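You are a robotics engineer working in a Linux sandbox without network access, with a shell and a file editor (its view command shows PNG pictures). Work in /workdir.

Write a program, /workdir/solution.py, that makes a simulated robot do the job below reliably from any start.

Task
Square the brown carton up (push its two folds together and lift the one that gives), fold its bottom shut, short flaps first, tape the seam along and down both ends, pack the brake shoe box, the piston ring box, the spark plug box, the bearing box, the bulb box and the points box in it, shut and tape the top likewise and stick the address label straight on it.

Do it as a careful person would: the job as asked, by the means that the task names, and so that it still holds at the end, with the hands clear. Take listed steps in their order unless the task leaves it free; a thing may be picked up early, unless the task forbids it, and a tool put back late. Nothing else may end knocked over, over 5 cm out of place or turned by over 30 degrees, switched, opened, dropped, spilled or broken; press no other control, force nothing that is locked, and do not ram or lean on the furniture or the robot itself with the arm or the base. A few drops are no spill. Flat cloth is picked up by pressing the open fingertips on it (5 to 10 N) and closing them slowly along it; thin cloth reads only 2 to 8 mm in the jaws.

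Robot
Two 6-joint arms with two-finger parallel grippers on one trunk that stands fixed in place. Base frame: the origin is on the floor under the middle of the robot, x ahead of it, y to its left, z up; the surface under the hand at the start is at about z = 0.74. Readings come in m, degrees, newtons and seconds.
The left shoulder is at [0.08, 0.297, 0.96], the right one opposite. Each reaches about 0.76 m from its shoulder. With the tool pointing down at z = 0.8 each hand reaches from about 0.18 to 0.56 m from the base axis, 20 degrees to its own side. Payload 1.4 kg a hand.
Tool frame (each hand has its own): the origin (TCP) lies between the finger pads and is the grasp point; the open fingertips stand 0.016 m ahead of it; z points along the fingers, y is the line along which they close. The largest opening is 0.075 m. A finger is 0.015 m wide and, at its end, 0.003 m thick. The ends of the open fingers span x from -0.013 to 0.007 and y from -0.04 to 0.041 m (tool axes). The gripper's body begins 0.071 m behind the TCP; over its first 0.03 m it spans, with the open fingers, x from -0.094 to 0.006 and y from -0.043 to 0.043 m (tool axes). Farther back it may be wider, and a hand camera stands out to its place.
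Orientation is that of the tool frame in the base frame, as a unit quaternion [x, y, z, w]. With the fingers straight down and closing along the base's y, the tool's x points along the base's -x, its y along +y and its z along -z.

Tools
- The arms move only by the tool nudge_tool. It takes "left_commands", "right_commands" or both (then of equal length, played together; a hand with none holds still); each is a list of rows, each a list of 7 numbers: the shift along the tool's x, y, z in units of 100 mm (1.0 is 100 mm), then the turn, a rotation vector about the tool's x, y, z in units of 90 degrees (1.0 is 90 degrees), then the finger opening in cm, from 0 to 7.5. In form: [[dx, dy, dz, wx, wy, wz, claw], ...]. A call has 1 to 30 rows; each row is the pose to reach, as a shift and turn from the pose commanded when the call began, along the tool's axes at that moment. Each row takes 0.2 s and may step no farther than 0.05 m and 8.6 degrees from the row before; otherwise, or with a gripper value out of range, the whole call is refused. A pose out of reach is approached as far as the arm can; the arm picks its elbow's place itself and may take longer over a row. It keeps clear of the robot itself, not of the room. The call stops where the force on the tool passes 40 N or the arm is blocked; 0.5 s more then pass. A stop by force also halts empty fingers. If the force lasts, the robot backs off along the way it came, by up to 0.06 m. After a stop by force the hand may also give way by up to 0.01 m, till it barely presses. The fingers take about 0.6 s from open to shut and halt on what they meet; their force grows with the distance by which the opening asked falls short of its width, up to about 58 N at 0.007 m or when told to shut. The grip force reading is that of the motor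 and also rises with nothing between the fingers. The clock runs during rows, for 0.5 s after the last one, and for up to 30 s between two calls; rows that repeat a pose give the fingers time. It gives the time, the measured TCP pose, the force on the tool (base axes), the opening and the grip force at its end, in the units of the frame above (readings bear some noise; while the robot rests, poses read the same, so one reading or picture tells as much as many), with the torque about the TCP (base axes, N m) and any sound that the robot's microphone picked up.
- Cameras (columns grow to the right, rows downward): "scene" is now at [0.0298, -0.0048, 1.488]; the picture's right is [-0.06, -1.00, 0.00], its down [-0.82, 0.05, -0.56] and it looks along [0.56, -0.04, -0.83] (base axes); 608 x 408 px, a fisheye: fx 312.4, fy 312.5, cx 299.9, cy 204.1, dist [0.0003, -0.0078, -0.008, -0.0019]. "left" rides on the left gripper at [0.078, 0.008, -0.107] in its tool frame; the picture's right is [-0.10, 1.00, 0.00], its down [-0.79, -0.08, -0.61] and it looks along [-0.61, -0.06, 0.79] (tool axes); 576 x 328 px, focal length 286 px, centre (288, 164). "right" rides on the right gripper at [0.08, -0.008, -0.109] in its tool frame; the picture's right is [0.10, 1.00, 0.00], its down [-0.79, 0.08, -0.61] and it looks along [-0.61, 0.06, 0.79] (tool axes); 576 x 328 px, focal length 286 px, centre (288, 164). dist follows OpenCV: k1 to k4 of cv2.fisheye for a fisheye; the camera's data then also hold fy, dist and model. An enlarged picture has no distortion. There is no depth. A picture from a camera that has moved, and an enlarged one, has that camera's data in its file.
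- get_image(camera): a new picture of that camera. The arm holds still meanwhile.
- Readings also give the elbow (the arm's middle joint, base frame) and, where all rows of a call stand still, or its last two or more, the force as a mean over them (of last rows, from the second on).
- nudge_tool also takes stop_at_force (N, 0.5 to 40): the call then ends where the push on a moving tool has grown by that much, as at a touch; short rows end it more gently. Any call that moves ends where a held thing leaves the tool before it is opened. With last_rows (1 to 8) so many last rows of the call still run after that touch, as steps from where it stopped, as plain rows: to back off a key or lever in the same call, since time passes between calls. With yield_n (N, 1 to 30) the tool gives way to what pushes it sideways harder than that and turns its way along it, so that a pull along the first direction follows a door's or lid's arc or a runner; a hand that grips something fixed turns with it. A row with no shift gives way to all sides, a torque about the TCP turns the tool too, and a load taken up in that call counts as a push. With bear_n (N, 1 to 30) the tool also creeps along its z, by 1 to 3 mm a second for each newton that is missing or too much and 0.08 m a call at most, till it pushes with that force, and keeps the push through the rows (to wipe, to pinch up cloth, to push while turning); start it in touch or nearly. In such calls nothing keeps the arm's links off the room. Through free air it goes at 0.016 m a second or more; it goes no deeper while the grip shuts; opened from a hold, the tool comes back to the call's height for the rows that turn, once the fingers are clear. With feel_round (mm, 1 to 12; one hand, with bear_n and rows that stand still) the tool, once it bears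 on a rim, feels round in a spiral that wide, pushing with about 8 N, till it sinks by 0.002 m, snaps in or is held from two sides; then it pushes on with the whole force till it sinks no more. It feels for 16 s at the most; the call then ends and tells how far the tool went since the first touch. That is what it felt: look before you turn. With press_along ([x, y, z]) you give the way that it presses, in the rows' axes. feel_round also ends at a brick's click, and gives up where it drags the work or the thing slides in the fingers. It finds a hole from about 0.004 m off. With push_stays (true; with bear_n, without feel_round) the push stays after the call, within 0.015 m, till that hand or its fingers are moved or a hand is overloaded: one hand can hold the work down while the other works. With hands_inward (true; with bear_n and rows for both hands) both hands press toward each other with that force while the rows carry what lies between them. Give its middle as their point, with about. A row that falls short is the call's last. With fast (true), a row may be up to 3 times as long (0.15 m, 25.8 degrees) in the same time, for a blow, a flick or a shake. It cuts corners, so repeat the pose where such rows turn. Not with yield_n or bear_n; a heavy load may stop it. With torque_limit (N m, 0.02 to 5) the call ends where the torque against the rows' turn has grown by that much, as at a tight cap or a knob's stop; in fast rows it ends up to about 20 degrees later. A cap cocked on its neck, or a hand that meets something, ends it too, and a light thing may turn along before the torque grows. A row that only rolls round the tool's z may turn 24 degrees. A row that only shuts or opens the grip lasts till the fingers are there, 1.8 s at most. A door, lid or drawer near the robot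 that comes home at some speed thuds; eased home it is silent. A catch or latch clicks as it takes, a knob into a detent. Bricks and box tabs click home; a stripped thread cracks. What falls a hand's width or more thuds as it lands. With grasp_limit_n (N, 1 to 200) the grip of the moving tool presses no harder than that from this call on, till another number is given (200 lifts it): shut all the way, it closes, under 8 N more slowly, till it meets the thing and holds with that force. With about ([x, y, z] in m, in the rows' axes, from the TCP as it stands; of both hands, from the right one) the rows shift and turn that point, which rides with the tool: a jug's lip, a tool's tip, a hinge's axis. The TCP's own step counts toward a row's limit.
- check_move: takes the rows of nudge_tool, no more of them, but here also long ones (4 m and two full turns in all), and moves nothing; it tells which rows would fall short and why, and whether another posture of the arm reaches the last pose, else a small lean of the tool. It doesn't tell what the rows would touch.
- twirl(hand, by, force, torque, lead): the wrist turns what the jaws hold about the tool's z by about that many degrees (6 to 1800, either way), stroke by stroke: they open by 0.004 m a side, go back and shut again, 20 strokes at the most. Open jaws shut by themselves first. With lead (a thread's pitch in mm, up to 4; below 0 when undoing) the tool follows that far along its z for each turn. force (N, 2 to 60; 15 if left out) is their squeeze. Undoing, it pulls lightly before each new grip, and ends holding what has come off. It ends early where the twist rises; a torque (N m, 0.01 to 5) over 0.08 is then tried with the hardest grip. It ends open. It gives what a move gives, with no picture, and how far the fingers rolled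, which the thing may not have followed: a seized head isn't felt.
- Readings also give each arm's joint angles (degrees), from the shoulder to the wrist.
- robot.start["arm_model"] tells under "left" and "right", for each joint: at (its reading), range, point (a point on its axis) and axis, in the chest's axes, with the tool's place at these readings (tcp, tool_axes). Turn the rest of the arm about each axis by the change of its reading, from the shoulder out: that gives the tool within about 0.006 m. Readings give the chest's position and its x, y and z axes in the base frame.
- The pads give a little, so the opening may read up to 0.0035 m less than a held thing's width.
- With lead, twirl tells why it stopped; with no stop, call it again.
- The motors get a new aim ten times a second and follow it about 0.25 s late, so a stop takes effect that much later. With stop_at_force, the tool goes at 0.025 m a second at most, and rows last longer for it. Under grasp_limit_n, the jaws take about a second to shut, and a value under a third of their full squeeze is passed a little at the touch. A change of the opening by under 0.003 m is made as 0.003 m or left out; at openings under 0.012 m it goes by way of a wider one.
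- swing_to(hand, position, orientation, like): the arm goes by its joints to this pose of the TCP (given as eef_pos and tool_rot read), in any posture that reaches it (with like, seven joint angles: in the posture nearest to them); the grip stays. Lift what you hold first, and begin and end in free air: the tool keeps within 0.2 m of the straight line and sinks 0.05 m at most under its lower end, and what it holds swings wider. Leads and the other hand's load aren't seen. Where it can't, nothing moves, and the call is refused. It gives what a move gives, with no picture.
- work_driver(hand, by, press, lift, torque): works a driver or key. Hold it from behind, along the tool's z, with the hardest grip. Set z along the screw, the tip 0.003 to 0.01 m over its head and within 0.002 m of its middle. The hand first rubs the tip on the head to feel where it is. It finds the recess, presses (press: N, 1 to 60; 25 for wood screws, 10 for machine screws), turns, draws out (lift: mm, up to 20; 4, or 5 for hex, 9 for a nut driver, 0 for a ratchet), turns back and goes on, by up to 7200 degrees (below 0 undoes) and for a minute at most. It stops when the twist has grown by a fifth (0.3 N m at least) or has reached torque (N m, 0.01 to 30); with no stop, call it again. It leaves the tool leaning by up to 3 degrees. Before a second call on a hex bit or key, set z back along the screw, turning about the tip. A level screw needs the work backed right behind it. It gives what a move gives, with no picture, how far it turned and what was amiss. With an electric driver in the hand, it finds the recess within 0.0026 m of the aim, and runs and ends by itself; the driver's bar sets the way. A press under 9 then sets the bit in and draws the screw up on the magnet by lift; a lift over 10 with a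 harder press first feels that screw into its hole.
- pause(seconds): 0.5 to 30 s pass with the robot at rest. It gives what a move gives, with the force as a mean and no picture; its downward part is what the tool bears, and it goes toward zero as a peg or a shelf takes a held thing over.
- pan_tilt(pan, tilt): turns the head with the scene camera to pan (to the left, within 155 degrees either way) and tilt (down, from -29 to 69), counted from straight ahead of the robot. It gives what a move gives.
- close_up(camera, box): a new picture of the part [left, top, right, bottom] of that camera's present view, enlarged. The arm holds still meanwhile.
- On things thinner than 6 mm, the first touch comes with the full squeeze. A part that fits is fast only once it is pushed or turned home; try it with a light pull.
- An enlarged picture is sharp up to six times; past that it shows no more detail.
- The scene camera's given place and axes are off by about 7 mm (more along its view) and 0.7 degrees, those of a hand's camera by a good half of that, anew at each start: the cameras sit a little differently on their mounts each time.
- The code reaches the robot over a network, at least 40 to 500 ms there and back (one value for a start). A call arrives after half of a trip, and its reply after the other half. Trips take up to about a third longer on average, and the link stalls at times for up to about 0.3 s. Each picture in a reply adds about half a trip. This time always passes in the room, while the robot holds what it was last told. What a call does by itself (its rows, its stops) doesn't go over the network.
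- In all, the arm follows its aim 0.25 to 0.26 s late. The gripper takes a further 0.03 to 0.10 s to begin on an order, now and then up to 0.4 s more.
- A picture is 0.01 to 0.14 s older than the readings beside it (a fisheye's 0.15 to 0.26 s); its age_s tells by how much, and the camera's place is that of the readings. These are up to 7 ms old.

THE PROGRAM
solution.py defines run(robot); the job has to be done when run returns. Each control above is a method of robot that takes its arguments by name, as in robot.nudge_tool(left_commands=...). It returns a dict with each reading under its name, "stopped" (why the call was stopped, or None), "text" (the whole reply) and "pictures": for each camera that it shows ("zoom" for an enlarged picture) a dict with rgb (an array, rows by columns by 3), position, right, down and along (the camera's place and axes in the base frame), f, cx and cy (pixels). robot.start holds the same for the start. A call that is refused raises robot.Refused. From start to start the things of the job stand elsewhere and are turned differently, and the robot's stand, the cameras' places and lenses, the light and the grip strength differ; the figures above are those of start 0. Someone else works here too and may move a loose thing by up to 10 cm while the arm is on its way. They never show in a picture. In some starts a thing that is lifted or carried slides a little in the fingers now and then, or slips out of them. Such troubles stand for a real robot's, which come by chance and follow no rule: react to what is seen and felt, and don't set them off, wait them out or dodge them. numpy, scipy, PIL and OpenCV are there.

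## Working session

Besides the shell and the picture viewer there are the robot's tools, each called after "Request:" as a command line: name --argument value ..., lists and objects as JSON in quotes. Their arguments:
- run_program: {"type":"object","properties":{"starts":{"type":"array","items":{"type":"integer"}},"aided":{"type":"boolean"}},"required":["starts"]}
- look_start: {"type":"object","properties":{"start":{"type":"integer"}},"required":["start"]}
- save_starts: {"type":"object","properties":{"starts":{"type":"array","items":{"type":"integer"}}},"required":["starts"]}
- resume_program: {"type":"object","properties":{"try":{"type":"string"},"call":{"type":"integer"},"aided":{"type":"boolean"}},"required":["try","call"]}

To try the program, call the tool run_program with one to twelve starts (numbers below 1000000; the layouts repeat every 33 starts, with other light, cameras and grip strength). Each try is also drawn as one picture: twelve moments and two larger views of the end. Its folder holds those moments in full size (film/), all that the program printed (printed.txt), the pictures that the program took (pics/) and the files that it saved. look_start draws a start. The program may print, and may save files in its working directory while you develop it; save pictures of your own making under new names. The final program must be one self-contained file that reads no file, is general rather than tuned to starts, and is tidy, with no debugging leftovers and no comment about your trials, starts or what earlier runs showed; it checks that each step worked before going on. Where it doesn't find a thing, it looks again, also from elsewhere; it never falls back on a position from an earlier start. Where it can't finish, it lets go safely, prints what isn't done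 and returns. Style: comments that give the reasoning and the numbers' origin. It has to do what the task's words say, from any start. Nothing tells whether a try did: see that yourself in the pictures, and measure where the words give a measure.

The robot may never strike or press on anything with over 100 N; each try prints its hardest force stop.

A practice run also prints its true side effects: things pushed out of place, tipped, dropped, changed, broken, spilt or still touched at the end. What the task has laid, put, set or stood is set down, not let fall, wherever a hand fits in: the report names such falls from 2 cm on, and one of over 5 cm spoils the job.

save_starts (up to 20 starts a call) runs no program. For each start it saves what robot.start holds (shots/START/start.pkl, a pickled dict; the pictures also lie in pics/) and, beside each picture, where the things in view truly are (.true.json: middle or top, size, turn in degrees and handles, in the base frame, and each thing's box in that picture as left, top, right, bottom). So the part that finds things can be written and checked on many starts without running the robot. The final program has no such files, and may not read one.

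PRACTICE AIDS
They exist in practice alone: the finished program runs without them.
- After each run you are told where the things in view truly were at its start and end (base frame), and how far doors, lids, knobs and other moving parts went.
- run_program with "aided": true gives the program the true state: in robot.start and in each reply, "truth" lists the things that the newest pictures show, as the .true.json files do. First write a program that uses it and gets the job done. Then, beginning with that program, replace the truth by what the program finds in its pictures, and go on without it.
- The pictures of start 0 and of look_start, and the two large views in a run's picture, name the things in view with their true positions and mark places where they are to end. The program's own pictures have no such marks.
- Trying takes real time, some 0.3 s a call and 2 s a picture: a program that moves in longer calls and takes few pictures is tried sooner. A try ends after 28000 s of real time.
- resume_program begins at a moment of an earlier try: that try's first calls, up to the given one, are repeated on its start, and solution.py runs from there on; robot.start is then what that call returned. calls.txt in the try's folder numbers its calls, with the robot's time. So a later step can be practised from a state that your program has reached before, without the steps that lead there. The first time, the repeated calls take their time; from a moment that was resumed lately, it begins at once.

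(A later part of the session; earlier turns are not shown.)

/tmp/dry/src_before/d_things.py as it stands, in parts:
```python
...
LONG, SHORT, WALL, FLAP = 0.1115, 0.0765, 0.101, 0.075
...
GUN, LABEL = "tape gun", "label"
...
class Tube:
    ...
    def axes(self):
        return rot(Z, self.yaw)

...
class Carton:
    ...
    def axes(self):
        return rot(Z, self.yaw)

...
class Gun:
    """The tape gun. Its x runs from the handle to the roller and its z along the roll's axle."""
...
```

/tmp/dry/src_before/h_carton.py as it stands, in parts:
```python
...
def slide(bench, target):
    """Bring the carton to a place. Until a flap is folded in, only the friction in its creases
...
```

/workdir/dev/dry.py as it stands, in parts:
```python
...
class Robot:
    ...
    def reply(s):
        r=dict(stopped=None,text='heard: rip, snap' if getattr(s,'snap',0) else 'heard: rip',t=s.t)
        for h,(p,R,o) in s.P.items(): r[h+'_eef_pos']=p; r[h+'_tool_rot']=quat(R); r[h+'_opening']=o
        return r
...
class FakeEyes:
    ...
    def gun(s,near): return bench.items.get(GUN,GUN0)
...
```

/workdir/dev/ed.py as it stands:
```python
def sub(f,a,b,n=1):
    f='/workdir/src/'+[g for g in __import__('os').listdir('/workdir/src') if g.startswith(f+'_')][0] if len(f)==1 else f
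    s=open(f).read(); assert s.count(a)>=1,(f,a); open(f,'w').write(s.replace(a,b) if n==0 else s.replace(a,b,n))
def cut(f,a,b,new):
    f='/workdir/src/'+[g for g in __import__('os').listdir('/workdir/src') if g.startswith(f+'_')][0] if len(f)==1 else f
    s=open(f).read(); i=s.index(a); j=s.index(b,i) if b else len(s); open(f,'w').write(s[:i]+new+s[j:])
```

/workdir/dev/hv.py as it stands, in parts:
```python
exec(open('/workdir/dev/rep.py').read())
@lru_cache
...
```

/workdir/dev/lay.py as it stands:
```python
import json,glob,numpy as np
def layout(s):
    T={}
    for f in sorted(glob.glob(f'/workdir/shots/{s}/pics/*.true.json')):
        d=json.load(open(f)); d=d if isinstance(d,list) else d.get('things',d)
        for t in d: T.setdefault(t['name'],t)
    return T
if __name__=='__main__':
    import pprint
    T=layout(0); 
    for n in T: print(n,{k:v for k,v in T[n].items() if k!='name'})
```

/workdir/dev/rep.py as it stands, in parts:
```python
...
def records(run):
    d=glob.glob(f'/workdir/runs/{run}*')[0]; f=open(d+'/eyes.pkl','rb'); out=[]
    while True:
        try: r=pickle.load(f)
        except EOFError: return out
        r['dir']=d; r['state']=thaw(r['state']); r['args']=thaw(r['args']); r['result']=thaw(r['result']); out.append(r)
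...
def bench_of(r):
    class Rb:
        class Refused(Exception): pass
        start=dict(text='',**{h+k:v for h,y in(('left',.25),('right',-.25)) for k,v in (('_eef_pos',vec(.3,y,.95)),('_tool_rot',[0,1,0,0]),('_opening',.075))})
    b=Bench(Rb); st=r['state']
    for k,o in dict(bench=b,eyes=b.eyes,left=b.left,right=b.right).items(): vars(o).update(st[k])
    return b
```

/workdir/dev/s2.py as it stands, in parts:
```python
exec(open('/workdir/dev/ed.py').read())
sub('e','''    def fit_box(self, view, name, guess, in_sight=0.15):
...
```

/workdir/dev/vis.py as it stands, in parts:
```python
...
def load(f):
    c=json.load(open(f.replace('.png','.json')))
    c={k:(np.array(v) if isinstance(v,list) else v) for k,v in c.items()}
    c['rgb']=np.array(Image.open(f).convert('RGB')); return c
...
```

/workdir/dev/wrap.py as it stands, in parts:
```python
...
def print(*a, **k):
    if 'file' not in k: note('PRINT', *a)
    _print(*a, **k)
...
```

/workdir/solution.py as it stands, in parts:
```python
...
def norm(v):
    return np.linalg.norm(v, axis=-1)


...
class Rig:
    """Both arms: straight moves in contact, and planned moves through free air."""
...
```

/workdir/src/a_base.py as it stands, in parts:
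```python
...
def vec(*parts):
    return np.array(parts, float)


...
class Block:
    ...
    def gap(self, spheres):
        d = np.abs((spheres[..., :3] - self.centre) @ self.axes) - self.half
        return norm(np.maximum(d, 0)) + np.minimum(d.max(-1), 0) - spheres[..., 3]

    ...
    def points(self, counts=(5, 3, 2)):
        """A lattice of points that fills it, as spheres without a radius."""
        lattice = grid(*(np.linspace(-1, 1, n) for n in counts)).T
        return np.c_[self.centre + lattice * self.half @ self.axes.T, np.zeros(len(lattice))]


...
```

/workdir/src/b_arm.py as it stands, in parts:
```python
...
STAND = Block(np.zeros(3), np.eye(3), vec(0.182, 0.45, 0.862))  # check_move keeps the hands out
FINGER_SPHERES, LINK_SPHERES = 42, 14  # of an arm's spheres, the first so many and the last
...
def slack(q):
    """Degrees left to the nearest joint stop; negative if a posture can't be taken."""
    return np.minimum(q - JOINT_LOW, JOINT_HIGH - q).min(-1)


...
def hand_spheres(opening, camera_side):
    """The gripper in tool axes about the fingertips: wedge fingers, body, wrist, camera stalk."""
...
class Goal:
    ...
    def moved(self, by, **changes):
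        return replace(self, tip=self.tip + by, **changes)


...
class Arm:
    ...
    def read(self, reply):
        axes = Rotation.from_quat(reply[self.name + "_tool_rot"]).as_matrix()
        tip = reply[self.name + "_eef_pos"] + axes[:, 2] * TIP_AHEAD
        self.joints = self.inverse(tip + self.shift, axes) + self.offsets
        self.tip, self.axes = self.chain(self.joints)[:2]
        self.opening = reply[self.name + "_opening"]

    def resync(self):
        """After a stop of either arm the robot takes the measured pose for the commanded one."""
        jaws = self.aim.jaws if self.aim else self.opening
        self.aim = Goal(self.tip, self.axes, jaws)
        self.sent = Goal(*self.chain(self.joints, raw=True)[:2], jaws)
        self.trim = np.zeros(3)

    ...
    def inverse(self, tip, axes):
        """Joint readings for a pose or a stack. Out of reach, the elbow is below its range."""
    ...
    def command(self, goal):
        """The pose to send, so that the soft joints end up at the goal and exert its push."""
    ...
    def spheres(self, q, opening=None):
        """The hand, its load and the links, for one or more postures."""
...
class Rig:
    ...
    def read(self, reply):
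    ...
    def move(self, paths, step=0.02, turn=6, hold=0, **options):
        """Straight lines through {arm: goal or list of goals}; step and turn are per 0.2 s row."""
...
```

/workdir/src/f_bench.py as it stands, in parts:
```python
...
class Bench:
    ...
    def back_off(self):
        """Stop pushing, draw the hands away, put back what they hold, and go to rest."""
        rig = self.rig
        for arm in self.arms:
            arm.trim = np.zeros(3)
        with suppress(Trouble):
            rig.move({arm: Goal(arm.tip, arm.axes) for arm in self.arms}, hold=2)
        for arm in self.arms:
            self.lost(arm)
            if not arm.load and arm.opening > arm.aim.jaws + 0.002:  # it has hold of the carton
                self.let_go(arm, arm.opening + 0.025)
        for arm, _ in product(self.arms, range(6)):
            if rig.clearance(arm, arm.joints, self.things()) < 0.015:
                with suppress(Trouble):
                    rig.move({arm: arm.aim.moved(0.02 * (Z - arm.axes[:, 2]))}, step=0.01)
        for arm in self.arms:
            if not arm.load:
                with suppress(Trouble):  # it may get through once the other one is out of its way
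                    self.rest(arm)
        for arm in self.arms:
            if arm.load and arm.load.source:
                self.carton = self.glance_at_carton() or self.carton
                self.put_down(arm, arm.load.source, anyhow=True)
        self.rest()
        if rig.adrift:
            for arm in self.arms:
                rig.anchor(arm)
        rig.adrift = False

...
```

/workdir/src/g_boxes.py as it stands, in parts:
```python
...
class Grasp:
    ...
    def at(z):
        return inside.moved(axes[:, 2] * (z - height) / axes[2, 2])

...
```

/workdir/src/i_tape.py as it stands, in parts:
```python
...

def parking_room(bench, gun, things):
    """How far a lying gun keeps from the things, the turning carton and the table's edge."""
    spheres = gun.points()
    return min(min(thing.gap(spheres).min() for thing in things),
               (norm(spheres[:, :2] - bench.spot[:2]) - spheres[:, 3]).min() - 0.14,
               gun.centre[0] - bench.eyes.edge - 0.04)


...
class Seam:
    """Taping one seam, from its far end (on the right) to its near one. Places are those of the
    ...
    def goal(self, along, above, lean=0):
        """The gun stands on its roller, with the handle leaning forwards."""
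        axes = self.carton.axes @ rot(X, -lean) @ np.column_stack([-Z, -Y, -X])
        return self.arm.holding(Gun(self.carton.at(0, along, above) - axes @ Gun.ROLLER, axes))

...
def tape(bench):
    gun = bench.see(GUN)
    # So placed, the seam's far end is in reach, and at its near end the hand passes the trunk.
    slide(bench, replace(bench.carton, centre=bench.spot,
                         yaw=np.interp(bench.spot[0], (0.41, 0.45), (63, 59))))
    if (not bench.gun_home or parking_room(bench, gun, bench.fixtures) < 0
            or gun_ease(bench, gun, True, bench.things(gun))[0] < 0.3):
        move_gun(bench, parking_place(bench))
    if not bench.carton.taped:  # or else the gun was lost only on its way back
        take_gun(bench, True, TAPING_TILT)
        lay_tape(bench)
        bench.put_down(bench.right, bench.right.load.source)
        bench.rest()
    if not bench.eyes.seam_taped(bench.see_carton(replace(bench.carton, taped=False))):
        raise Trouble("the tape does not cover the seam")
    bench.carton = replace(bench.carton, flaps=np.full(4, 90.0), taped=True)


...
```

```bash
cd /workdir; cat dev/wrap.py; cat dev/rep.py
```

```text
# ================================================================ development wrapper
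import pickle, base64, zlib, time, traceback
np.set_printoptions(precision=3, suppress=True, linewidth=220)
class D: trace = False; n = 0; t = 0; truth = {}; fresh = {}; log = open('log.txt', 'w', buffering=1); views = []; rec = open('eyes.pkl', 'wb'); bench = None; last = None
def note(*a): print('%3d %6.1f' % (D.n, D.t), *a, file=D.log)
def freeze(o):
    if isinstance(o, Arm) and freeze.deep: return ('@arm', o.name)
    if type(o).__name__ in ('Goal', 'Load', 'Block', 'Tube', 'Carton', 'Gun'): return ('@', type(o).__name__, freeze(vars(o)))
    if isinstance(o, dict): return {k: freeze(v) for k, v in o.items()}
    if isinstance(o, (list, tuple)): return [freeze(v) for v in o]
    return o
freeze.deep = True
def thaw(o):
    if isinstance(o, tuple) and o[0] == '@': return globals()[o[1]](**thaw(o[2]))
    if isinstance(o, dict): return {k: thaw(v) for k, v in o.items()}
    if isinstance(o, list): return [thaw(v) for v in o]
    return o
def parts_of(b): return {'bench': b, 'eyes': b.eyes, 'left': b.left, 'right': b.right}
def snapshot(b): return {k: freeze({n: v for n, v in vars(o).items() if n not in ('rig', 'eyes', 'left', 'right', 'arms', 'head')}) for k, o in parts_of(b).items()}
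class Proxy:
    def __init__(s, r): s.r = r; s.start = r.start; s.Refused = r.Refused
    def __getattr__(s, name):
        def call(**k):
            rep = getattr(s.r, name)(**k)
            if name == 'check_move': return rep
            D.n += 1; D.t = rep.get('t', D.t); D.last = rep
            D.fresh = {t['name']: t for t in rep.get('truth') or []}; D.truth.update(D.fresh)
            x = [l for l in rep['text'].split('\n') if l.startswith(('heard', 'stopped')) or 'reach' in l]
            if rep['stopped'] or x: note('   !', rep['stopped'] or '', *[l[:150] for l in x])
            return rep
        return call
def true_carton():
    T = D.truth; t = T.get('brown carton')
    if not t: return ''
    o = 'T%s y%d t%d' % (np.array(t['centre']), wrap(t['yaw'] + 90 - 45, 180) + 45, t['tilt'])
    if t['tilt'] > 80:
        y = t['yaw'] + 90; c = vec(*t['centre']) + heading(y) * SHORT; o = 'T%s y%d t%d' % (c, wrap(y - 45, 180) + 45, t['tilt'])
    return o + ' ' + ' '.join(''.join(w[0] for w in n.split()[2:]) + '=%.0f' % v['now'] for n, v in sorted(T.items()) if n.startswith('brown carton') and 'now' in v and abs(v['now']) > 3 and (n.endswith('flap') or 'right' in n))
def true_roller(rig):
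    T = D.truth; g = D.fresh.get('red tape gun')
    if not (g and rig.right.load and rig.right.load.name == GUN): return ''
    if 'brown carton' not in T: return ''
    a = vec(*T['brown carton']['centre']); u = heading(T['brown carton']['yaw'])
    if 'brown carton back wall' in D.fresh and 'brown carton' in D.fresh: D.across = vec(*T['brown carton back wall']['centre']) - a
    b = a + getattr(D, 'across', 0)
    if u[0] > 0: u = -u
    mid = (a + b) / 2 + Z * WALL / 2; c = vec(*g['centre']); v = vec(*g['handles'][0]) - c
    lean = np.degrees(np.arctan2(v @ u, v[2]) - np.arctan2(0.016, 0.094))
    along = (c - mid) @ u + 0.05 * cos(lean) - 0.1415 * sin(lean); up = (c - mid)[2] - 0.05 * sin(lean) - 0.1415 * cos(lean)
    if not hasattr(D, 'mid0') or D.mid0 is None: D.mid0 = mid
    return 'ROLLER %.0f,%.0f/%.0f m%.0f' % (along * 1e3, up * 1e3, lean, (mid - D.mid0) @ u * 1e3)
def overlay(v, parts, name):
    im = cv2.resize(v.picture['rgb'], v.shape[::-1], interpolation=cv2.INTER_AREA)[..., ::-1].copy()
    im[v.hidden] = im[v.hidden] // 2 + np.uint8([60, 0, 0])
    for p in parts: cv2.drawContours(im, cv2.findContours(v.draw([p]), 0, 1)[0], -1, (0, 255, 0))
    cv2.imwrite('o%03d_%s.jpg' % (D.n, name), im)
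def watch(cls, name, after):
    f = getattr(cls, name)
    def g(s, *a, **k):
        D.views = []; r = f(s, *a, **k)
        try:
            after(s, r, *a)
            pickle.dump(dict(n=D.n, name=name, args=freeze(a), result=freeze(r) if name != 'fingertip' else None, views=[v[:2] for v in D.views], state=snapshot(D.bench), truth=dict(D.truth)), D.rec); D.rec.flush()
        except Exception: note(traceback.format_exc())
        return r
    setattr(cls, name, g)
_view = Eyes.view
def view(s, *a, **k):
    v = _view(s, *a, **k); D.views.append((int(v.picture['rgb'].sum()), np.packbits(v.hidden), v)); return v
Eyes.view = view
def a_carton(s, r, g, *a):
    note('carton', r and '%s %s' % (type(r).__name__, r.numbers().round(3)), true_carton()); overlay(D.views[-1][2], (r or g[0]).parts(), 'carton')
def err(r, n, turn=0, period=180):
    t = D.truth.get(n)
    if not r or not t: return r and (r.centre, round(yaw_of(r)))
    c = r.origin if isinstance(r, Gun) else r.centre
    return '%s y%.0f err %s %.0f%s' % (c, yaw_of(r), ((c - t['centre']) * 1e3).round(), wrap(yaw_of(r) - t['yaw'] - turn, period), ' tilt %d' % t['tilt'] if t['tilt'] else '')
def a_box(s, r, n, g, c): note(n, err(r, n, 0, 90)); (r or overlay(D.views[-1][2], g.parts(), 'box'))
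def a_gun(s, r, *a): note('gun', err(r, 'red tape gun', 0, 360)); overlay(D.views[-1][2], r.parts() if r else [], 'gun')
def a_label(s, r, *a): note('label', err(r, 'address label', 90)); overlay(D.views[-1][2], r.parts() if r else [], 'label')
def world(arm, g): return Gun(arm.tip + arm.axes @ g.origin, arm.axes @ g.axes)
def a_held(s, r, arm, h):
    t = D.fresh.get('red tape gun'); w = world(arm, r or h)
    c = D.bench.carton; e = ''
    if t:
        o = vec(*t['centre']); v = (vec(*t['handles'][0]) - o) @ c.axes; lean = np.degrees(np.arctan2(v[1], v[2]) - np.arctan2(0.016, 0.094))
        true = o + c.axes @ vec(-v[0] * 1.5, 0.05 * cos(lean) - 0.1415 * sin(lean), -0.05 * sin(lean) - 0.1415 * cos(lean))
        e = '%s %.0f %.0f' % (((w.at(Gun.ROLLER) - true) @ c.axes * 1e3).round(), lean, np.degrees(v[0] / 0.095))
    note('held gun', bool(r), ((w.at(Gun.ROLLER) - world(arm, h).at(Gun.ROLLER)) @ c.axes * 1e3).round(), e)
    overlay(D.views[-1][2], [w.band()], 'held')
watch(Eyes, 'carton', a_carton); watch(Eyes, 'box', a_box); watch(Eyes, 'gun', a_gun); watch(Eyes, 'label', a_label); watch(Eyes, 'held_gun', a_held)
watch(Eyes, 'fingertip', lambda s, r, arm: note('tip', arm.name, arm.tip, r and ((r[1] - r[0].project(arm.tip)) / r[0].scale(arm.tip) * 1e3).round(1)))
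_hv = Eyes.hand_view
def hv(s, arm):
    v = _hv(s, arm); D.views.append((int(v.picture['rgb'].sum()), np.packbits(v.hidden), v)); return v
Eyes.hand_view = hv
_fb = Eyes.fit_box
def fb(s, *a, **k):
    r = _fb(s, *a, **k); D.fits = getattr(D, 'fits', [])[-2:] + [r]; return r
Eyes.fit_box = fb
def a_off(s, r, arm, n, box):
    q, b = max(D.fits, key=lambda f: f[0]); d = b.centre - box.centre
    note('OFFSET', arm.name[0], n[:3], (d * 1e3).round()[:2], 'y%.0f q%.2f' % (wrap(yaw_of(b) - yaw_of(box)), q), arm.joints.round()); overlay(D.views[-1][2], b.parts(), 'hand')
watch(Eyes, 'box_offset', a_off)
watch(Eyes, 'calibrate_hand', lambda s, r, arm: note('HAND', arm.name, (s.hands[arm.name][0][:2] * 1e3).round(1), s.hands[arm.name][1]))
_move = Rig.move
def move(s, paths, *a, **k):
    first = next(iter(paths.values()))
    if D.trace and isinstance(first, list):
        for i in range(len(first)): move(s, {arm: p[i] for arm, p in paths.items()}, *a, **{**k, 'hold': k.get('hold', 0) * (i == len(first) - 1)})
        return
    try: _move(s, paths, *a, **k)
    finally:
        note('    ', *['%s %s e%s r%.0f%s o%.1f' % (arm.name[0], arm.contact(), ((arm.contact() - arm.contact(arm.aim)) * 1e3).round().astype(int), norm(turn_between(arm.axes, arm.aim.axes)), ' F%.0f' % norm(arm.aim.push) if arm.aim.push.any() else '', arm.opening * 1e3) for arm in paths], '| ' + true_carton() if 'brown carton' in D.fresh else '')
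        if D.trace:
            f = D.last; s.read(s.robot.get_image(camera='scene')); note('          ', true_roller(s), true_carton(), 'f', *[f.get(a.name + '_wrist_force') for a in paths], *['%s=%s' % (n[13:15], v['centre']) for n, v in sorted(D.fresh.items()) if n.endswith(('left wall', 'right wall'))])
Rig.move = move
_print = print
def print(*a, **k):
    if 'file' not in k: note('PRINT', *a)
    _print(*a, **k)
def traced(name):
    f = globals()[name]
    def g(*a, **k):
        D.mid0 = None; note('>', name, *[x for x in a[1:] if isinstance(x, (str, bool))]); D.trace, was = name in TRACE, D.trace
        try: return f(*a, **k)
        finally: D.trace = was
    globals()[name] = g
for _n in 'calibrate shift_box carry_box turn_box take_box pack_box drag_flat fold_short_flaps lift_fold lay_label slide_stroke start_fold tumble tip_up break_long_flaps press_long_flaps take_gun move_gun lay_tape take_label'.split(): traced(_n)
if TRIES:
    _att=Bench.attempt
    Bench.attempt=lambda s,a,*x,**k:_att(s,a,*x,tries=TRIES)
def staged(k, what, step):
    def g(b):
        if k < FIRST: return
        pickle.dump((D.n, snapshot(b)), open('ck%02d.pkl' % k, 'ab'))
        if k >= LAST: raise SystemExit
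        note('=====', k, what, 'real %.0f' % (time.time() - T0))
        if k == 1: note('mount', b.eyes.mount * [1e3, 1e3, 1e3, 1, 1, 1], [(a.offsets, a.shift * 1e3) for a in b.arms], b.eyes.edge, b.eyes.wall, b.spot, [(f.centre[:2], f.half[:2]) for f in b.fixtures[1:]])
        return globals().get(step.__name__, step)(b)
    return what, g
T0 = time.time(); STEPS = tuple(staged(k, *s) for k, s in enumerate(STEPS))
_init = Bench.__init__
def init(s, robot):
    _init(s, robot); D.bench = s
    if STATES:
        global FIRST, LAST
        FIRST, LAST, STATE = STATES[min(STATES, key=lambda t: abs(t - robot.start['t']))]; D.t = robot.start['t']
        D.n, st = pickle.loads(zlib.decompress(base64.b64decode(STATE)))
        for k, o in parts_of(s).items(): vars(o).update(thaw(st[k]))
        s.eyes.pan = None; s.eyes.turn(0)
Bench.__init__ = init
_run = run
def run(robot):
    try: _run(Proxy(robot))
    except SystemExit: pass
    finally:
        with suppress(Exception):
            for n, t in sorted(D.truth.items()): note('TRUE', n, *[t.get(k) for k in ('centre', 'yaw', 'tilt', 'now') if k in t])
        note('END real %.0f' % (time.time() - T0)); _print('calls', D.n, 't', D.t, 'real %.0f' % (time.time() - T0))
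"""replay of recorded vision calls"""
exec(open('/workdir/dev/base.py').read())
def thaw(o):
    if isinstance(o, tuple) and o[0] == '@': return globals()[o[1]](**thaw(o[2]))
    if isinstance(o, dict): return {k: thaw(v) for k, v in o.items()}
    if isinstance(o, list): return [thaw(v) for v in o]
    return o
def records(run):
    d=glob.glob(f'/workdir/runs/{run}*')[0]; f=open(d+'/eyes.pkl','rb'); out=[]
    while True:
        try: r=pickle.load(f)
        except EOFError: return out
        r['dir']=d; r['state']=thaw(r['state']); r['args']=thaw(r['args']); r['result']=thaw(r['result']); out.append(r)
@lru_cache
def sums(d): return {int(cv2.imread(f).sum()):f for f in glob.glob(d+'/pics/*zoom*.png')}
def pic(r,n): return loadpic(sums(r['dir'])[n] if n>1e5 else sorted(glob.glob(r['dir']+'/pics/*zoom*.png'))[-1])
def viewof(r,k=-1,shrink=2):
    n,h=r['views'][k]; e=r['state']['eyes']; v=View(pic(r,n),e['mount'],e['cast'],shrink); v.hidden=np.unpackbits(h)[:v.hidden.size].reshape(v.shape)>0; return v
def bench_of(r):
    class Rb:
        class Refused(Exception): pass
        start=dict(text='',**{h+k:v for h,y in(('left',.25),('right',-.25)) for k,v in (('_eef_pos',vec(.3,y,.95)),('_tool_rot',[0,1,0,0]),('_opening',.075))})
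    b=Bench(Rb); st=r['state']
    for k,o in dict(bench=b,eyes=b.eyes,left=b.left,right=b.right).items(): vars(o).update(st[k])
    return b
```

```bash
cd /workdir; cat > dev/s_.py <<'E'
exec(open('/workdir/dev/rep.py').read())
import sys
for run in sorted(glob.glob('/workdir/runs/13[57]_*')):
  out=[]
  for r in records(os.path.basename(run)):
    if r['name']=='held_gun' and r['result']:
        b=bench_of(r); a=b.right; held=r['result']; a.load=replace(a.load,thing=held,contact=held.at(Gun.ROLLER)); a.trim=np.zeros(3)
        s=Seam(b); g=s.goal(LONG+0.012+0.004,-0.045,54)
        c=a.command(g); off,sh=a.offsets,a.shift; a.offsets,a.shift=np.zeros(6),np.zeros(3)
        q=a.inverse(c.tip,c.axes); sp=a.spheres(q,0.022); n=len(hand_spheres(0,-1)); sp=np.vstack([sp[:n],sp[-LINK_SPHERES:]])
        gp=STAND.gap(sp); k=gp[:n].argmin(); a.offsets,a.shift=off,sh
        g0=s.goal(-LONG-0.045,-0.03)
        out.append('%.0f k%d %s L%.0f far%.0f'%(gp[k]*1e3,k,sp[k,[0,2]],gp[n:].min()*1e3, slack(a.inverse(g0.tip,g0.axes))))
  print(run[-3:],' | '.join(out))
E
python dev/s_.py
```

```text
101 139 k63 [0.179 1.015] L48 far43
103 146 k63 [0.193 1.021] L48 far39 | 84 k63 [0.166 0.96 ] L48 far37
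104 132 k63 [0.155 1.007] L48 far33 | 61 k63 [0.144 0.936] L48 far37
105 135 k63 [0.173 1.011] L48 far36 | 64 k63 [0.165 0.939] L48 far37
106 126 k63 [0.205 1.   ] L48 far38 | 50 k63 [0.197 0.923] L48 far40
111 136 k63 [0.161 1.011] L48 far35 | 136 k63 [0.162 1.012] L48 far34 | 136 k63 [0.172 1.011] L48 far32 | 133 k63 [0.159 1.009] L48 far33 | 136 k63 [0.171 1.011] L48 far36
116 143 k63 [0.212 1.016] L48 far32 | 71 k63 [0.196 0.946] L48 far47
119 131 k63 [0.182 1.006] L48 far38 | 133 k63 [0.189 1.009] L48 far39 | 54 k63 [0.176 0.93 ] L48 far35
120 138 k63 [0.157 1.014] L48 far38 | 60 k63 [0.149 0.936] L48 far39
123 135 k63 [0.171 1.011] L48 far34 | 61 k63 [0.174 0.937] L48 far33
128 155 k63 [0.15  1.031] L48 far38 | 155 k63 [0.157 1.031] L48 far37 | 80 k63 [0.149 0.955] L48 far40
131 141 k63 [0.156 1.017] L48 far41 | 66 k63 [0.154 0.942] L48 far37
132 141 k63 [0.156 1.017] L48 far37 | 66 k63 [0.161 0.942] L48 far36
133 138 k63 [0.153 1.014] L48 far39 | 64 k63 [0.156 0.939] L48 far37
134 147 k63 [0.189 1.022] L48 far41 | 146 k63 [0.19  1.021] L48 far42 | 70 k63 [0.189 0.945] L48 far44
135 131 k63 [0.179 1.007] L48 far33 | 59 k63 [0.179 0.934] L48 far32
136 149 k63 [0.193 1.024] L48 far37 | 73 k63 [0.187 0.948] L48 far43
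137 130 k63 [0.146 1.006] L48 far35 | 54 k63 [0.152 0.929] L48 far36
138 134 k63 [0.166 1.01 ] L48 far37 | 59 k63 [0.164 0.934] L48 far36
139 127 k63 [0.204 1.001] L48 far39 | 51 k63 [0.199 0.924] L48 far41
140 136 k63 [0.143 1.012] L48 far39 | 59 k63 [0.145 0.934] L48 far37
141 134 k63 [0.159 1.009] L48 far36 | 58 k63 [0.157 0.933] L48 far35
142 136 k63 [0.135 1.012] L48 far38 | 61 k63 [0.13  0.937] L48 far40
143 132 k63 [0.17  1.007] L48 far37 | 58 k63 [0.169 0.934] L48 far38
```

```bash
cd /workdir; cat > /tmp/exp.py <<'E'

def run(robot):
    rig=Rig(robot); a=rig.right
    np.set_printoptions(precision=3,suppress=True,linewidth=200)
    sp=a.spheres(a.joints,0.022); d=norm(sp[:,:2])-sp[:,3]; n=len(hand_spheres(0,-1))
    print(a.joints.round(), a.tip, 'hand',d[:n].argmin(), sp[d[:n].argmin()], 'links', d[n:].round(3))
    print(sp[n:n+4])
    for name,dirn in dict(xm=-X,xp=X,ym=-Y,yp=Y,zm=-Z,zp=Z).items():
        rows=[[*((dirn*s)@a.axes*10).tolist(),0,0,0,0] for s in np.arange(0.002,0.061,0.002)]
        t=robot.check_move(right_commands=rows)['text']
        print(name,t[:170].replace('\n',' '))
E
cp solution.py /tmp/sol_keep.py; cat src/[a-w]_*.py /tmp/exp.py > solution.py
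```

```text
(no output)
```

Request:
resume_program --try "137_start142" --call 921

```text
start 142: the program ran to its end; ended at 1528 s after 6 calls; force stops 0; side effects: pk carton front top is still touched; pk gun is still touched; picture: runs/138_start142/film.png
truly, at the start (base frame, m): brake shoe box middle [0.386, 0.327, 0.758], turned -57.0 degrees; brown carton inside top [0.42, 0.093, 0.818], turned -99.0 degrees; piston ring box middle [0.558, 0.271, 0.749], turned 4.0 degrees; spark plug box middle [0.695, 0.277, 0.753], turned -90.0 degrees; bearing box middle [0.673, 0.413, 0.751], turned 94.0 degrees; bulb box middle [0.442, 0.529, 0.759], turned 35.0 degrees; points box middle [0.514, 0.414, 0.752], turned -67.0 degrees; address label middle [0.692, -0.375, 0.815], turned -90.0 degrees; brown carton back bottom flap middle [0.354, -0.048, 0.751], turned to 0.0 degrees (shut 90.0, open 0.0); brown carton back wall middle [0.442, -0.061, 0.751], turned to 178.0 degrees (shut 90.0, open 0.0); brown carton front bottom flap middle [0.377, 0.1, 0.742], turned to 0.0 degrees (shut 90.0, open 0.0); brown carton left bottom flap middle [0.386, 0.134, 0.748], turned to 0.0 degrees (shut 90.0, open 0.0); brown carton left wall middle [0.47, 0.121, 0.748], turned to 2.0 degrees (shut 90.0, open 0.0); brown carton back top flap middle [0.529, -0.075, 0.751], turned to 0.0 degrees (shut 90.0, open 0.0); brown carton front top flap middle [0.552, 0.073, 0.742], turned to 0.0 degrees (shut 90.0, open 0.0); brown carton left top flap middle [0.554, 0.108, 0.748], turned to 0.0 degrees (shut 90.0, open 0.0)
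truly, at the end (base frame, m): brake shoe box middle [0.427, 0.011, 0.765], turned 64.0 degrees; brown carton inside top [0.404, 0.034, 0.748], turned -28.0 degrees; piston ring box middle [0.395, 0.012, 0.814], turned -26.0 degrees; spark plug box middle [0.467, -0.022, 0.76], turned 54.0 degrees; bearing box middle [0.393, 0.011, 0.794], turned 153.0 degrees; bulb box middle [0.37, 0.02, 0.765], turned 66.0 degrees; points box middle [0.318, 0.037, 0.759], turned -108.0 degrees; address label middle [0.692, -0.375, 0.815], turned -90.0 degrees; brown carton front top flap middle [0.422, 0.069, 0.843], turned to 90.3 degrees (shut 90.0, open 0.0); brown carton left top flap middle [0.338, 0.069, 0.839], turned to 90.4 degrees (shut 90.0, open 0.0); red tape gun middle [0.214, 0.134, 0.92], turned -28.0 degrees; brown carton back top flap middle [0.385, 0.0, 0.843], turned to 90.3 degrees (shut 90.0, open 0.0); brown carton left wall middle [0.304, 0.087, 0.792], turned to 90.1 degrees (shut 90.0, open 0.0); brown carton front bottom flap middle [0.422, 0.069, 0.742], turned to 90.0 degrees (shut 90.0, open 0.0); brown carton left bottom flap middle [0.338, 0.069, 0.745], turned to 89.7 degrees (shut 90.0, open 0.0); brown carton back bottom flap middle [0.385, 0.0, 0.742], turned to 90.0 degrees (shut 90.0, open 0.0)
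truly, parts that move: brown carton back bottom flap turns from 90 (shut) to 0 (open) degrees: 0 at the start, -5.6 to 90.4 on the way, 90 at the end; brown carton back wall turns from 90 (shut) to 0 (open) degrees: 178 at the start, 45 to 178 on the way, 89.9 at the end; brown carton front bottom flap turns from 90 (shut) to 0 (open) degrees: 0 at the start, -0.4 to 90.4 on the way, 90 at the end; brown carton left bottom flap turns from 90 (shut) to 0 (open) degrees: 0 at the start, 0 to 154.3 on the way, 89.7 at the end; brown carton left wall turns from 90 (shut) to 0 (open) degrees: 2 at the start, 2 to 135 on the way, 90.1 at the end; brown carton back top flap turns from 90 (shut) to 0 (open) degrees: 0 at the start, -2 to 90.4 on the way, 90.3 at the end; brown carton front top flap turns from 90 (shut) to 0 (open) degrees: 0 at the start, -1.5 to 90.4 on the way, 90.3 at the end; brown carton left top flap turns from 90 (shut) to 0 (open) degrees: 0 at the start, 0 to 152.4 on the way, 90.4 at the end
[ 95.  25. 128. -55. 135. -45.] [0.167 0.184 0.954] hand 62 [0.046 0.092 0.996 0.03 ] links [ 0.038  0.044 -0.013  0.13  -0.001  0.018  0.04   0.063  0.086  0.148  0.17   0.192  0.214  0.236]
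[[ 0.026  0.068  0.999  0.035]
 [ 0.025  0.075  1.049  0.035]
 [ 0.033 -0.005  1.01   0.046]
 [ 0.048 -0.17   1.2    0.046]]
xm right hand would fall short: row 7, 8, 9, 10, 11, 12, 13, 14, 15, 16, 17, 18, 19, 20, 21, 22, 23, 24, 25, 26, 27, 28, 29, 30 (row 7: the arm would meet the robot's body; 
xp every row is in reach
ym every row is in reach
yp every row is in reach
zm every row is in reach
zp every row is in reach
```

```bash
cd /workdir; cat > dev/s_.py <<'E'
exec(open('/workdir/dev/rep.py').read())
def wx(b):
    a=b.right; s=Seam(b); o=[]
    for away in (0.004,0.024,0.044,0.064,0.084,0.104,0.124):
        g=s.goal(LONG+0.012+away,-0.045+0.3*away,54-300*away)
        c=a.command(g); off,sh=a.offsets,a.shift; a.offsets,a.shift=np.zeros(6),np.zeros(3)
        q=a.inverse(c.tip,c.axes); sp=a.spheres(q,0.022)[-LINK_SPHERES:]; a.offsets,a.shift=off,sh
        o.append([sp[0,0],sp[2,0]])
    return np.array(o)*1e3
L=[]
for run in sorted(glob.glob('/workdir/runs/13[157]_*')):
  out=[]
  for r in records(os.path.basename(run)):
    if r['name']=='held_gun' and r['result']:
        b=bench_of(r); a=b.right; held=r['result']; a.load=replace(a.load,thing=held,contact=held.at(Gun.ROLLER)); a.trim=np.zeros(3)
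        w=wx(b); out.append('%.0f/%.0f'%tuple(w.min(0)))
        if run.endswith('142'): keep=b
  L.append(run[-3:]+' '+' '.join(out))
print(' | '.join(L))
b=keep; print(wx(b).T.round()); c0=b.carton
for dx,dy,dyaw in ((.01,0,0),(0,.01,0),(0,0,1),(0,0,5)):
    b.carton=replace(c0,centre=c0.centre+vec(dx,dy,0),yaw=c0.yaw+dyaw); print(dx,dy,dyaw,wx(b).min(0).round(1))
E
python dev/s_.py; grep -n "spot" src/*.py | cut -c1-140
```

```text
t87 52/53 46/49 | t88 44/48 43/47 | t89 49/52 47/50 | t90 64/63 54/55 | t91 71/68 57/58 | t92 40/44 42/46 | t93 53/54 44/47 | t94 45/49 52/54 | t95 50/52 54/55 50/52 | t96 67/65 63/62 | t97 52/54 49/51 | t98 52/54 | 101 76/73 | 103 91/85 84/80 | 104 45/49 40/44 | 105 64/63 58/59 | 106 96/89 91/85 | 111 51/53 52/54 61/61 49/51 62/62 | 116 108/99 103/95 | 119 75/72 83/78 66/65 | 120 52/54 44/47 | 123 60/60 61/61 | 128 47/50 53/55 48/50 | 131 53/54 47/50 | 132 50/52 53/55 | 133 46/49 47/50 | 134 86/80 86/80 87/81 | 135 69/67 69/67 | 136 92/85 87/82 | 137 38/43 44/47 | 138 57/58 55/56 | 139 96/89 93/87 | 140 34/40 35/41 | 141 51/53 49/52 | 142 30/37 26/33 | 143 61/61 60/60
[[26. 28. 31. 36. 43. 50. 58.]
 [33. 34. 37. 41. 46. 52. 58.]]
0.01 0 0 [36.5 41.2]
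0 0.01 0 [26.4 33. ]
0 0 1 [25.8 32.7]
0 0 5 [24.9 32.5]
src/f_bench.py:19:        self.spot = self.gun_home = None
src/f_bench.py:67:                return self.glance(name) or self.eyes.gun(self.spot + vec(0.12, -0.05, Gun.HEIGHT))
src/f_bench.py:238:    bench.spot = vec(max(0.41, eyes.edge + 0.105), max(0.03, beside_gun(bench) + 0.16), 0)
src/g_boxes.py:264:    centre = vec(max(0.39, bench.eyes.edge + 0.075), max(0.08, bench.spot[1]), 0)
src/g_boxes.py:270:    return Tube(vec(bench.spot[0] + 0.025, max(0.02, beside_gun(bench) + 0.34), 0), 0, 0)
src/g_boxes.py:345:    slide(bench, replace(bench.carton, centre=bench.spot - 0.02 * Y, yaw=-70))
src/h_carton.py:133:        place = np.minimum(squaring_place(bench).centre, bench.spot + vec(1, 0.07, 0))
src/h_carton.py:384:        place = replace(bench.carton, centre=bench.spot + vec(0.015, 0.01, 0), yaw=0)
src/h_carton.py:389:        tip_up(bench, Carton(bench.spot, SHORT_FLAPS_YAW, inverted=True))
src/h_carton.py:395:        slide(bench, replace(carton, centre=bench.spot + 0.02 * X, yaw=0))
src/h_carton.py:396:        tumble(bench, Tube(bench.spot + 0.02 * X, 0, 90, taped=True))
src/h_carton.py:401:        place = replace(bench.carton, centre=bench.spot + 0.02 * X, yaw=0)
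src/h_carton.py:423:    slide(bench, replace(bench.carton, centre=bench.spot, yaw=SHORT_FLAPS_YAW))
src/h_carton.py:515:    slide(bench, replace(bench.carton, centre=bench.spot, yaw=LONG_FLAPS_YAW))
src/i_tape.py:27:               (norm(spheres[:, :2] - bench.spot[:2]) - spheres[:, 3]).min() - 0.14,
src/i_tape.py:259:    slide(bench, replace(bench.carton, centre=bench.spot,
src/i_tape.py:260:                         yaw=np.interp(bench.spot[0], (0.41, 0.45), (63, 59))))
src/j_label.py:7:def label_spot(carton, along, above):
src/j_label.py:48:    slide(bench, replace(bench.carton, centre=np.maximum(bench.spot, 0.43 * X),
src/j_label.py:76:    return Goal(label_spot(carton, along, above), tilted(-45, 45, -60), 0, -force * Z)
src/j_label.py:85:        return Goal(label_spot(carton, along, above), axes)
src/j_label.py:116:    for along in middle + vec(0, 0.04, -0.04):  # spot by spot; wiping would drag the label along
```

```bash
cd /workdir; cat > /tmp/e.py <<'E'
exec(open('/workdir/dev/ed.py').read())
sub('b','''                for arm in self.arms:
                    arm.resync()
                self.adrift = True
''','''                for arm in self.arms:
                    sent = arm.sent
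                    arm.resync()
                    if not reply["stopped"]:  # then the command stands, as far as it was in reach
                        short = arm.name + " hand out of reach" in reply["text"]
                        arm.sent = arm.command(arm.aim) if short else sent
                self.adrift = True
''')
sub('f','''                with suppress(Trouble):
                    rig.move({arm: arm.aim.moved(0.02 * (Z - arm.axes[:, 2]))}, step=0.01)
''','''                away = Z if arm.load and arm.load.name == GUN else Z - arm.axes[:, 2]
                with suppress(Trouble):
                    rig.move({arm: arm.aim.moved(0.02 * away)}, step=0.01)
''')
sub('i','''def parking_room(bench, gun, things):
    """How far a lying gun keeps from the things, the turning carton and the table's edge."""
    spheres = gun.points()
    return min(min(thing.gap(spheres).min() for thing in things),
               (norm(spheres[:, :2] - bench.spot[:2]) - spheres[:, 3]).min() - 0.14,
''','''def taping_spot(bench):
    """At the seam's near end the wrist passes the robot's trunk; at x = 0.405 it would meet it."""
    return np.maximum(bench.spot, 0.435 * X)


def parking_room(bench, gun, things):
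    """How far a lying gun keeps from the things, the turning carton and the table's edge."""
    spheres, spots = gun.points(), vec(bench.spot, taping_spot(bench))
    return min(min(thing.gap(spheres).min() for thing in things),
               (cdist(spots[:, :2], spheres[:, :2]) - spheres[:, 3]).min() - 0.14,
''')
sub('i','''    # So placed, the seam's far end is in reach, and at its near end the hand passes the trunk.
    slide(bench, replace(bench.carton, centre=bench.spot,
                         yaw=np.interp(bench.spot[0], (0.41, 0.45), (63, 59))))
''','''    spot = taping_spot(bench)  # the farther off, the more the far end is turned into reach
    slide(bench, replace(bench.carton, centre=spot, yaw=np.interp(spot[0], (0.41, 0.45), (63, 59))))
''')
E
python /tmp/e.py; awk 'length>100' src/*.py; cd dev; sed -n 30,200p dry.py | cut -c1-220
```

```text
    def carton(s,g,o=()): return g[0] if bench.carton else TUBE
    def gun(s,near): return bench.items.get(GUN,GUN0)
    def held_gun(s,a,h): return h
    def short_flaps_down(s,c): return np.ones(2,bool)
    def seam_taped(s,c): return True
    def label(s,near,h,size=0):
        held=bench.right.load and bench.right.load.name==LABEL
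        if held: s.taken=True
        taken=getattr(s,'taken',False)
        if h==LABEL_HEIGHT: return None if taken else LABEL0
        return Block(label_spot(bench.carton,0,0),rot(Z,bench.carton.yaw+90),LABEL_HALF) if taken and not held else None
    def boxes(s,names,c): return {n:BX[n] for n in names}
    def box(s,n,g,c): robot.pics+=1; return g
    def clutter(s,k): return [lying((EDGE+.22,WALLY+1.08+.1),0,vec(.18,.1,.025))]
    exposure=Eyes.exposure
    def box_offset(s,a,n,b): return np.zeros(3)
    def calibrate_hand(s,a): pass
    def fingertip(s,arm):
        NOTE.append('%.0f'%(s.exposure(arm,arm.joints)*1e3))
        robot.pics+=1
        class V:
            def remount(s,m): pass
            def project(s,t): return vec(0,0)
            def scale(s,t): return 1
        return V(),vec(0,0)
Eyes=FakeEyes
_lift,_lg,_sv,_cal,_pd,_tb,_tu=Bench.lift,Bench.let_go,Arm.solve,calibrate,Bench.put_down,take_box,turn_box
def lift(b,arm,load,f): LASTN[0]=load.name; W[arm.name]=load.width-.002; _lift(b,arm,load,f)
def let_go(b,arm,o): W.pop(arm.name,0); _lg(b,arm,o)
def put_down(b,arm,t): NOTE.append('>%.2f,%.2f'%tuple(t.centre[:2])); _pd(b,arm,t)
Bench.lift,Bench.let_go,Bench.put_down=lift,let_go,put_down
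def calibrate(b):
    if not os.environ.get('C'): return
    _cal(b)
    for a in b.arms: a.calibrate(np.zeros(6),np.zeros(3))
def take_box(b,arm,name,g): NOTE.append('%s:%s(%d,%d%s)'%(arm.name[0],name[:3],g.tilt,g.inset*1e3,',l%d,s%d'%(g.lean,g.skew) if g.lean or g.skew else '')); _tb(b,arm,name,g)
def turn_box(b,name):
    r=_tu(b,name); NOTE.append(('TURN ' if r else 'STUCK ')+name[:3]); return r
_tt=touch_table
_ho=hold_out
def hold_out(b,a,n):
    r=_ho(b,a,n); NOTE.append('H%.2f,%.2f,%.0f'%(*a.tip[:2],np.degrees(np.arccos(min(1,-a.axes[2,2])))) if r else 'H-'); return r
def touch_table(b,a,x):
    r=_tt(b,a,x)
    if not r: NOTE.append('notouch')
    return r
def solve(s,tip,axes):
    q=_sv(s,tip,axes); t,a=s.chain(q)[:2]; l=norm(turn_between(a,axes))
    if l>M.get('lean',(2,))[0]: M['lean']=(round(l),s.name,tip.round(2).tolist(),'miss %.0f'%(norm(t-tip)*1e3))
    return q
Arm.solve=solve
_roll=Seam.roll
def roll(s,along,above,lean=0,forward=0,down=0,**k):
    _roll(s,along,above,lean,forward,down,**k)
    if forward==1.6 and above>0.009: s.along+=0.006
    if down and along>0.12: s.above-=0.015
    if along>0.22: s.rig.heard.append('snap')
Seam.roll=roll
def hook(C):
    S={}
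    for a in bench.arms:
        p,R,o=robot.P[a.name]; S[a]=a.spheres(a.inverse(p+R[:,2]*.016,R),round(o,3))
    G={'arms':apart(S[bench.left],S[bench.right]).min()}
    for a in bench.arms:
        if a.name in C:
            for n,t in [('wall',bench.fixtures[0])]+list(zip(('card','clutter'),bench.fixtures[1:]))+[('feeder',bench.feeder)]*bool(bench.feeder)+[(n[:3] if n!=GUN else 'gun',b) for n,t in bench.items.items() for b in t.
                G[a.name[0]+n]=min(G.get(a.name[0]+n,9),t.gap(S[a]).min())
    for n,g in G.items():
        if g<M.get(n,.004 if n!='arms' else .01): M[n]=round(g,3)
STANDS=json.load(open('stands.json'))
quiet=os.environ.get('Q'); last=int(os.environ.get('N',99))
for st in map(int,sys.argv[1:]):
    T=layout(st); EDGE,WALLY=STANDS[str(st)]; t=T.get('brown carton')
    if t: TUBE=Tube(vec(*t['centre'][:2],0),t['yaw']+90,0)
    else: TUBE=Tube(vec(EDGE+.18,WALLY+.56,0),0,0)
    t=T.get('red tape gun',dict(centre=[EDGE+.212,WALLY+.225],yaw=5)); GUN0=Gun(vec(*t['centre'][:2],Gun.HEIGHT),rot(Z,t['yaw']))
    t=T.get('address label',dict(centre=[EDGE+.29,WALLY+.1,.815],yaw=-90)); LABEL0=Block(vec(*t['centre']),rot(Z,t['yaw']+90),LABEL_HALF)
    BX={n:lying(T[n]['centre'],T[n]['yaw'],BOXES[n][1]/2) for n in BOXES}
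    robot=Robot(); robot.hook=hook; bench=Bench(robot); W.clear(); print('== start',st,EDGE,WALLY)
    for k,(what,step) in enumerate(STEPS[:last]):
        if os.environ.get('B') and k>1:
            if k!=9: continue
            bench.carton=packing_place(bench)
        M={}; NOTE=[]; t0=time.time()
        try: step(bench)
        except Trouble as e: print('  ',what,'TROUBLE',e,NOTE); break
        if step in(make_room,pack): M={k:v for k,v in M.items() if k=='lean' or v<-.001}
        if step is not make_room: M={k:v for k,v in M.items() if not (step in(tape,return_gun) and k=='rgun' and v>-.006)}
        if not quiet or M or NOTE: print('  ',what,'t=%d calls=%d pics=%d cpu %.0f'%(robot.t,robot.calls,robot.pics,time.time()-t0) if not quiet else '',{k:(v if k=='lean' else float(v)) for k,v in M.items()},*NOTE)
```

```bash
cd /workdir/dev; (Q=1 python dry.py $(seq 0 16) > /tmp/d1.txt 2>&1 &  Q=1 python dry.py $(seq 17 32) > /tmp/d2.txt 2>&1; wait); cat /tmp/d1.txt /tmp/d2.txt | grep -a "== start\|taping\|TROUBLE\|Error\|gun back\|label" | awk '/== start/{s=$3; next} {print s, $0}' | cut -c1-170 | head -70
```

```text
0    taping the bottom  {'arms': 0.008} >0.34,-0.33 >0.34,-0.33
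0    taping the top  {'arms': 0.008} >0.34,-0.33
0    sticking on the label  {'rfeeder': -0.036}
0    putting the tape gun back  {} >0.49,-0.30
1    taping the bottom  {'arms': 0.008} >0.38,-0.33 >0.38,-0.33
1    taping the top  {'arms': 0.008} >0.38,-0.33
1    sticking on the label  {'rfeeder': -0.036}
1    putting the tape gun back  {} >0.54,-0.40
2    taping the bottom  {'arms': 0.007} >0.43,-0.35 >0.43,-0.35
2    taping the top  {'arms': 0.008} >0.43,-0.35
2    sticking on the label  {'rfeeder': -0.036}
2    putting the tape gun back  {} >0.59,-0.30
3    taping the bottom  {'arms': 0.008} >0.33,-0.44 >0.33,-0.44
3    taping the top  {'arms': 0.008} >0.33,-0.44
3    sticking on the label  {'rfeeder': -0.036}
3    putting the tape gun back  {} >0.49,-0.40
4    taping the bottom  {'arms': 0.007} >0.47,-0.26 >0.47,-0.26
4    taping the top  {'arms': 0.008} >0.47,-0.26
4    sticking on the label  {'rfeeder': -0.036}
4    putting the tape gun back  {} >0.60,-0.19
5    taping the bottom  {'arms': 0.008} >0.38,-0.33 >0.38,-0.33
5    taping the top  {'arms': 0.008} >0.38,-0.33
5    sticking on the label  {'rfeeder': -0.037}
5    putting the tape gun back  {} >0.54,-0.35
6    taping the bottom  {'arms': 0.008} >0.33,-0.41 >0.33,-0.41
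6    taping the top  {'arms': 0.008} >0.33,-0.41
6    sticking on the label  {'rfeeder': -0.036}
6    putting the tape gun back  {} >0.49,-0.35
7    taping the bottom  {'arms': 0.007} >0.43,-0.35 >0.43,-0.35
7    taping the top  {'arms': 0.008} >0.43,-0.35
7    sticking on the label  {'rfeeder': -0.036}
7    putting the tape gun back  {} >0.59,-0.35
8    taping the bottom  {'arms': 0.008} >0.30,-0.32 >0.30,-0.32
8    taping the top  {'arms': 0.008} >0.30,-0.32
8    sticking on the label  {'rfeeder': -0.036}
8    putting the tape gun back  {} >0.44,-0.25
9    taping the bottom  {'arms': 0.008} >0.38,-0.28 >0.38,-0.28
9    taping the top  {'arms': 0.008} >0.38,-0.28
9    sticking on the label  {'rfeeder': -0.037}
9    putting the tape gun back  {} >0.49,-0.25
10    taping the bottom  {'arms': 0.008} >0.45,-0.26 >0.45,-0.26
10    taping the top  {'arms': 0.008} >0.45,-0.26
10    sticking on the label  {'rfeeder': -0.036}
10    putting the tape gun back  {} >0.54,-0.25
11    taping the bottom  {'arms': 0.008} >0.38,-0.33 >0.38,-0.33
11    taping the top  {'arms': 0.008} >0.38,-0.33
11    sticking on the label  {'rfeeder': -0.036}
11    putting the tape gun back  {} >0.54,-0.30
12    taping the bottom  {'arms': 0.008} >0.38,-0.33 >0.38,-0.33
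12    taping the top  {'arms': 0.008} >0.38,-0.33
12    sticking on the label  {'rfeeder': -0.036}
12    putting the tape gun back  {} >0.54,-0.30
13    taping the bottom  {'arms': 0.008} >0.33,-0.41 >0.33,-0.41
13    taping the top  {'arms': 0.008} >0.33,-0.41
13    sticking on the label  {'rfeeder': -0.036}
13    putting the tape gun back  {} >0.49,-0.35
14    taping the bottom  {'arms': 0.008} >0.34,-0.29 >0.34,-0.29
14    taping the top  {'arms': 0.008} >0.34,-0.29
14    sticking on the label  {'rfeeder': -0.035, 'rgun': -0.002}
14    putting the tape gun back  {} >0.49,-0.25
15    taping the bottom  {'arms': 0.007} >0.35,-0.24 >0.35,-0.24
15    taping the top  {'arms': 0.008} >0.35,-0.24
15    sticking on the label  {'rfeeder': -0.036}
15    putting the tape gun back  {} >0.48,-0.18
16    taping the bottom  {'arms': 0.008} >0.38,-0.33 >0.38,-0.33
16    taping the top  {'arms': 0.008} >0.38,-0.33
16    sticking on the label  {'rfeeder': -0.036}
16    putting the tape gun back  {} >0.54,-0.30
17    taping the bottom  {'arms': 0.007} >0.46,-0.30 >0.46,-0.30
17    taping the top  {'arms': 0.008} >0.46,-0.30
```

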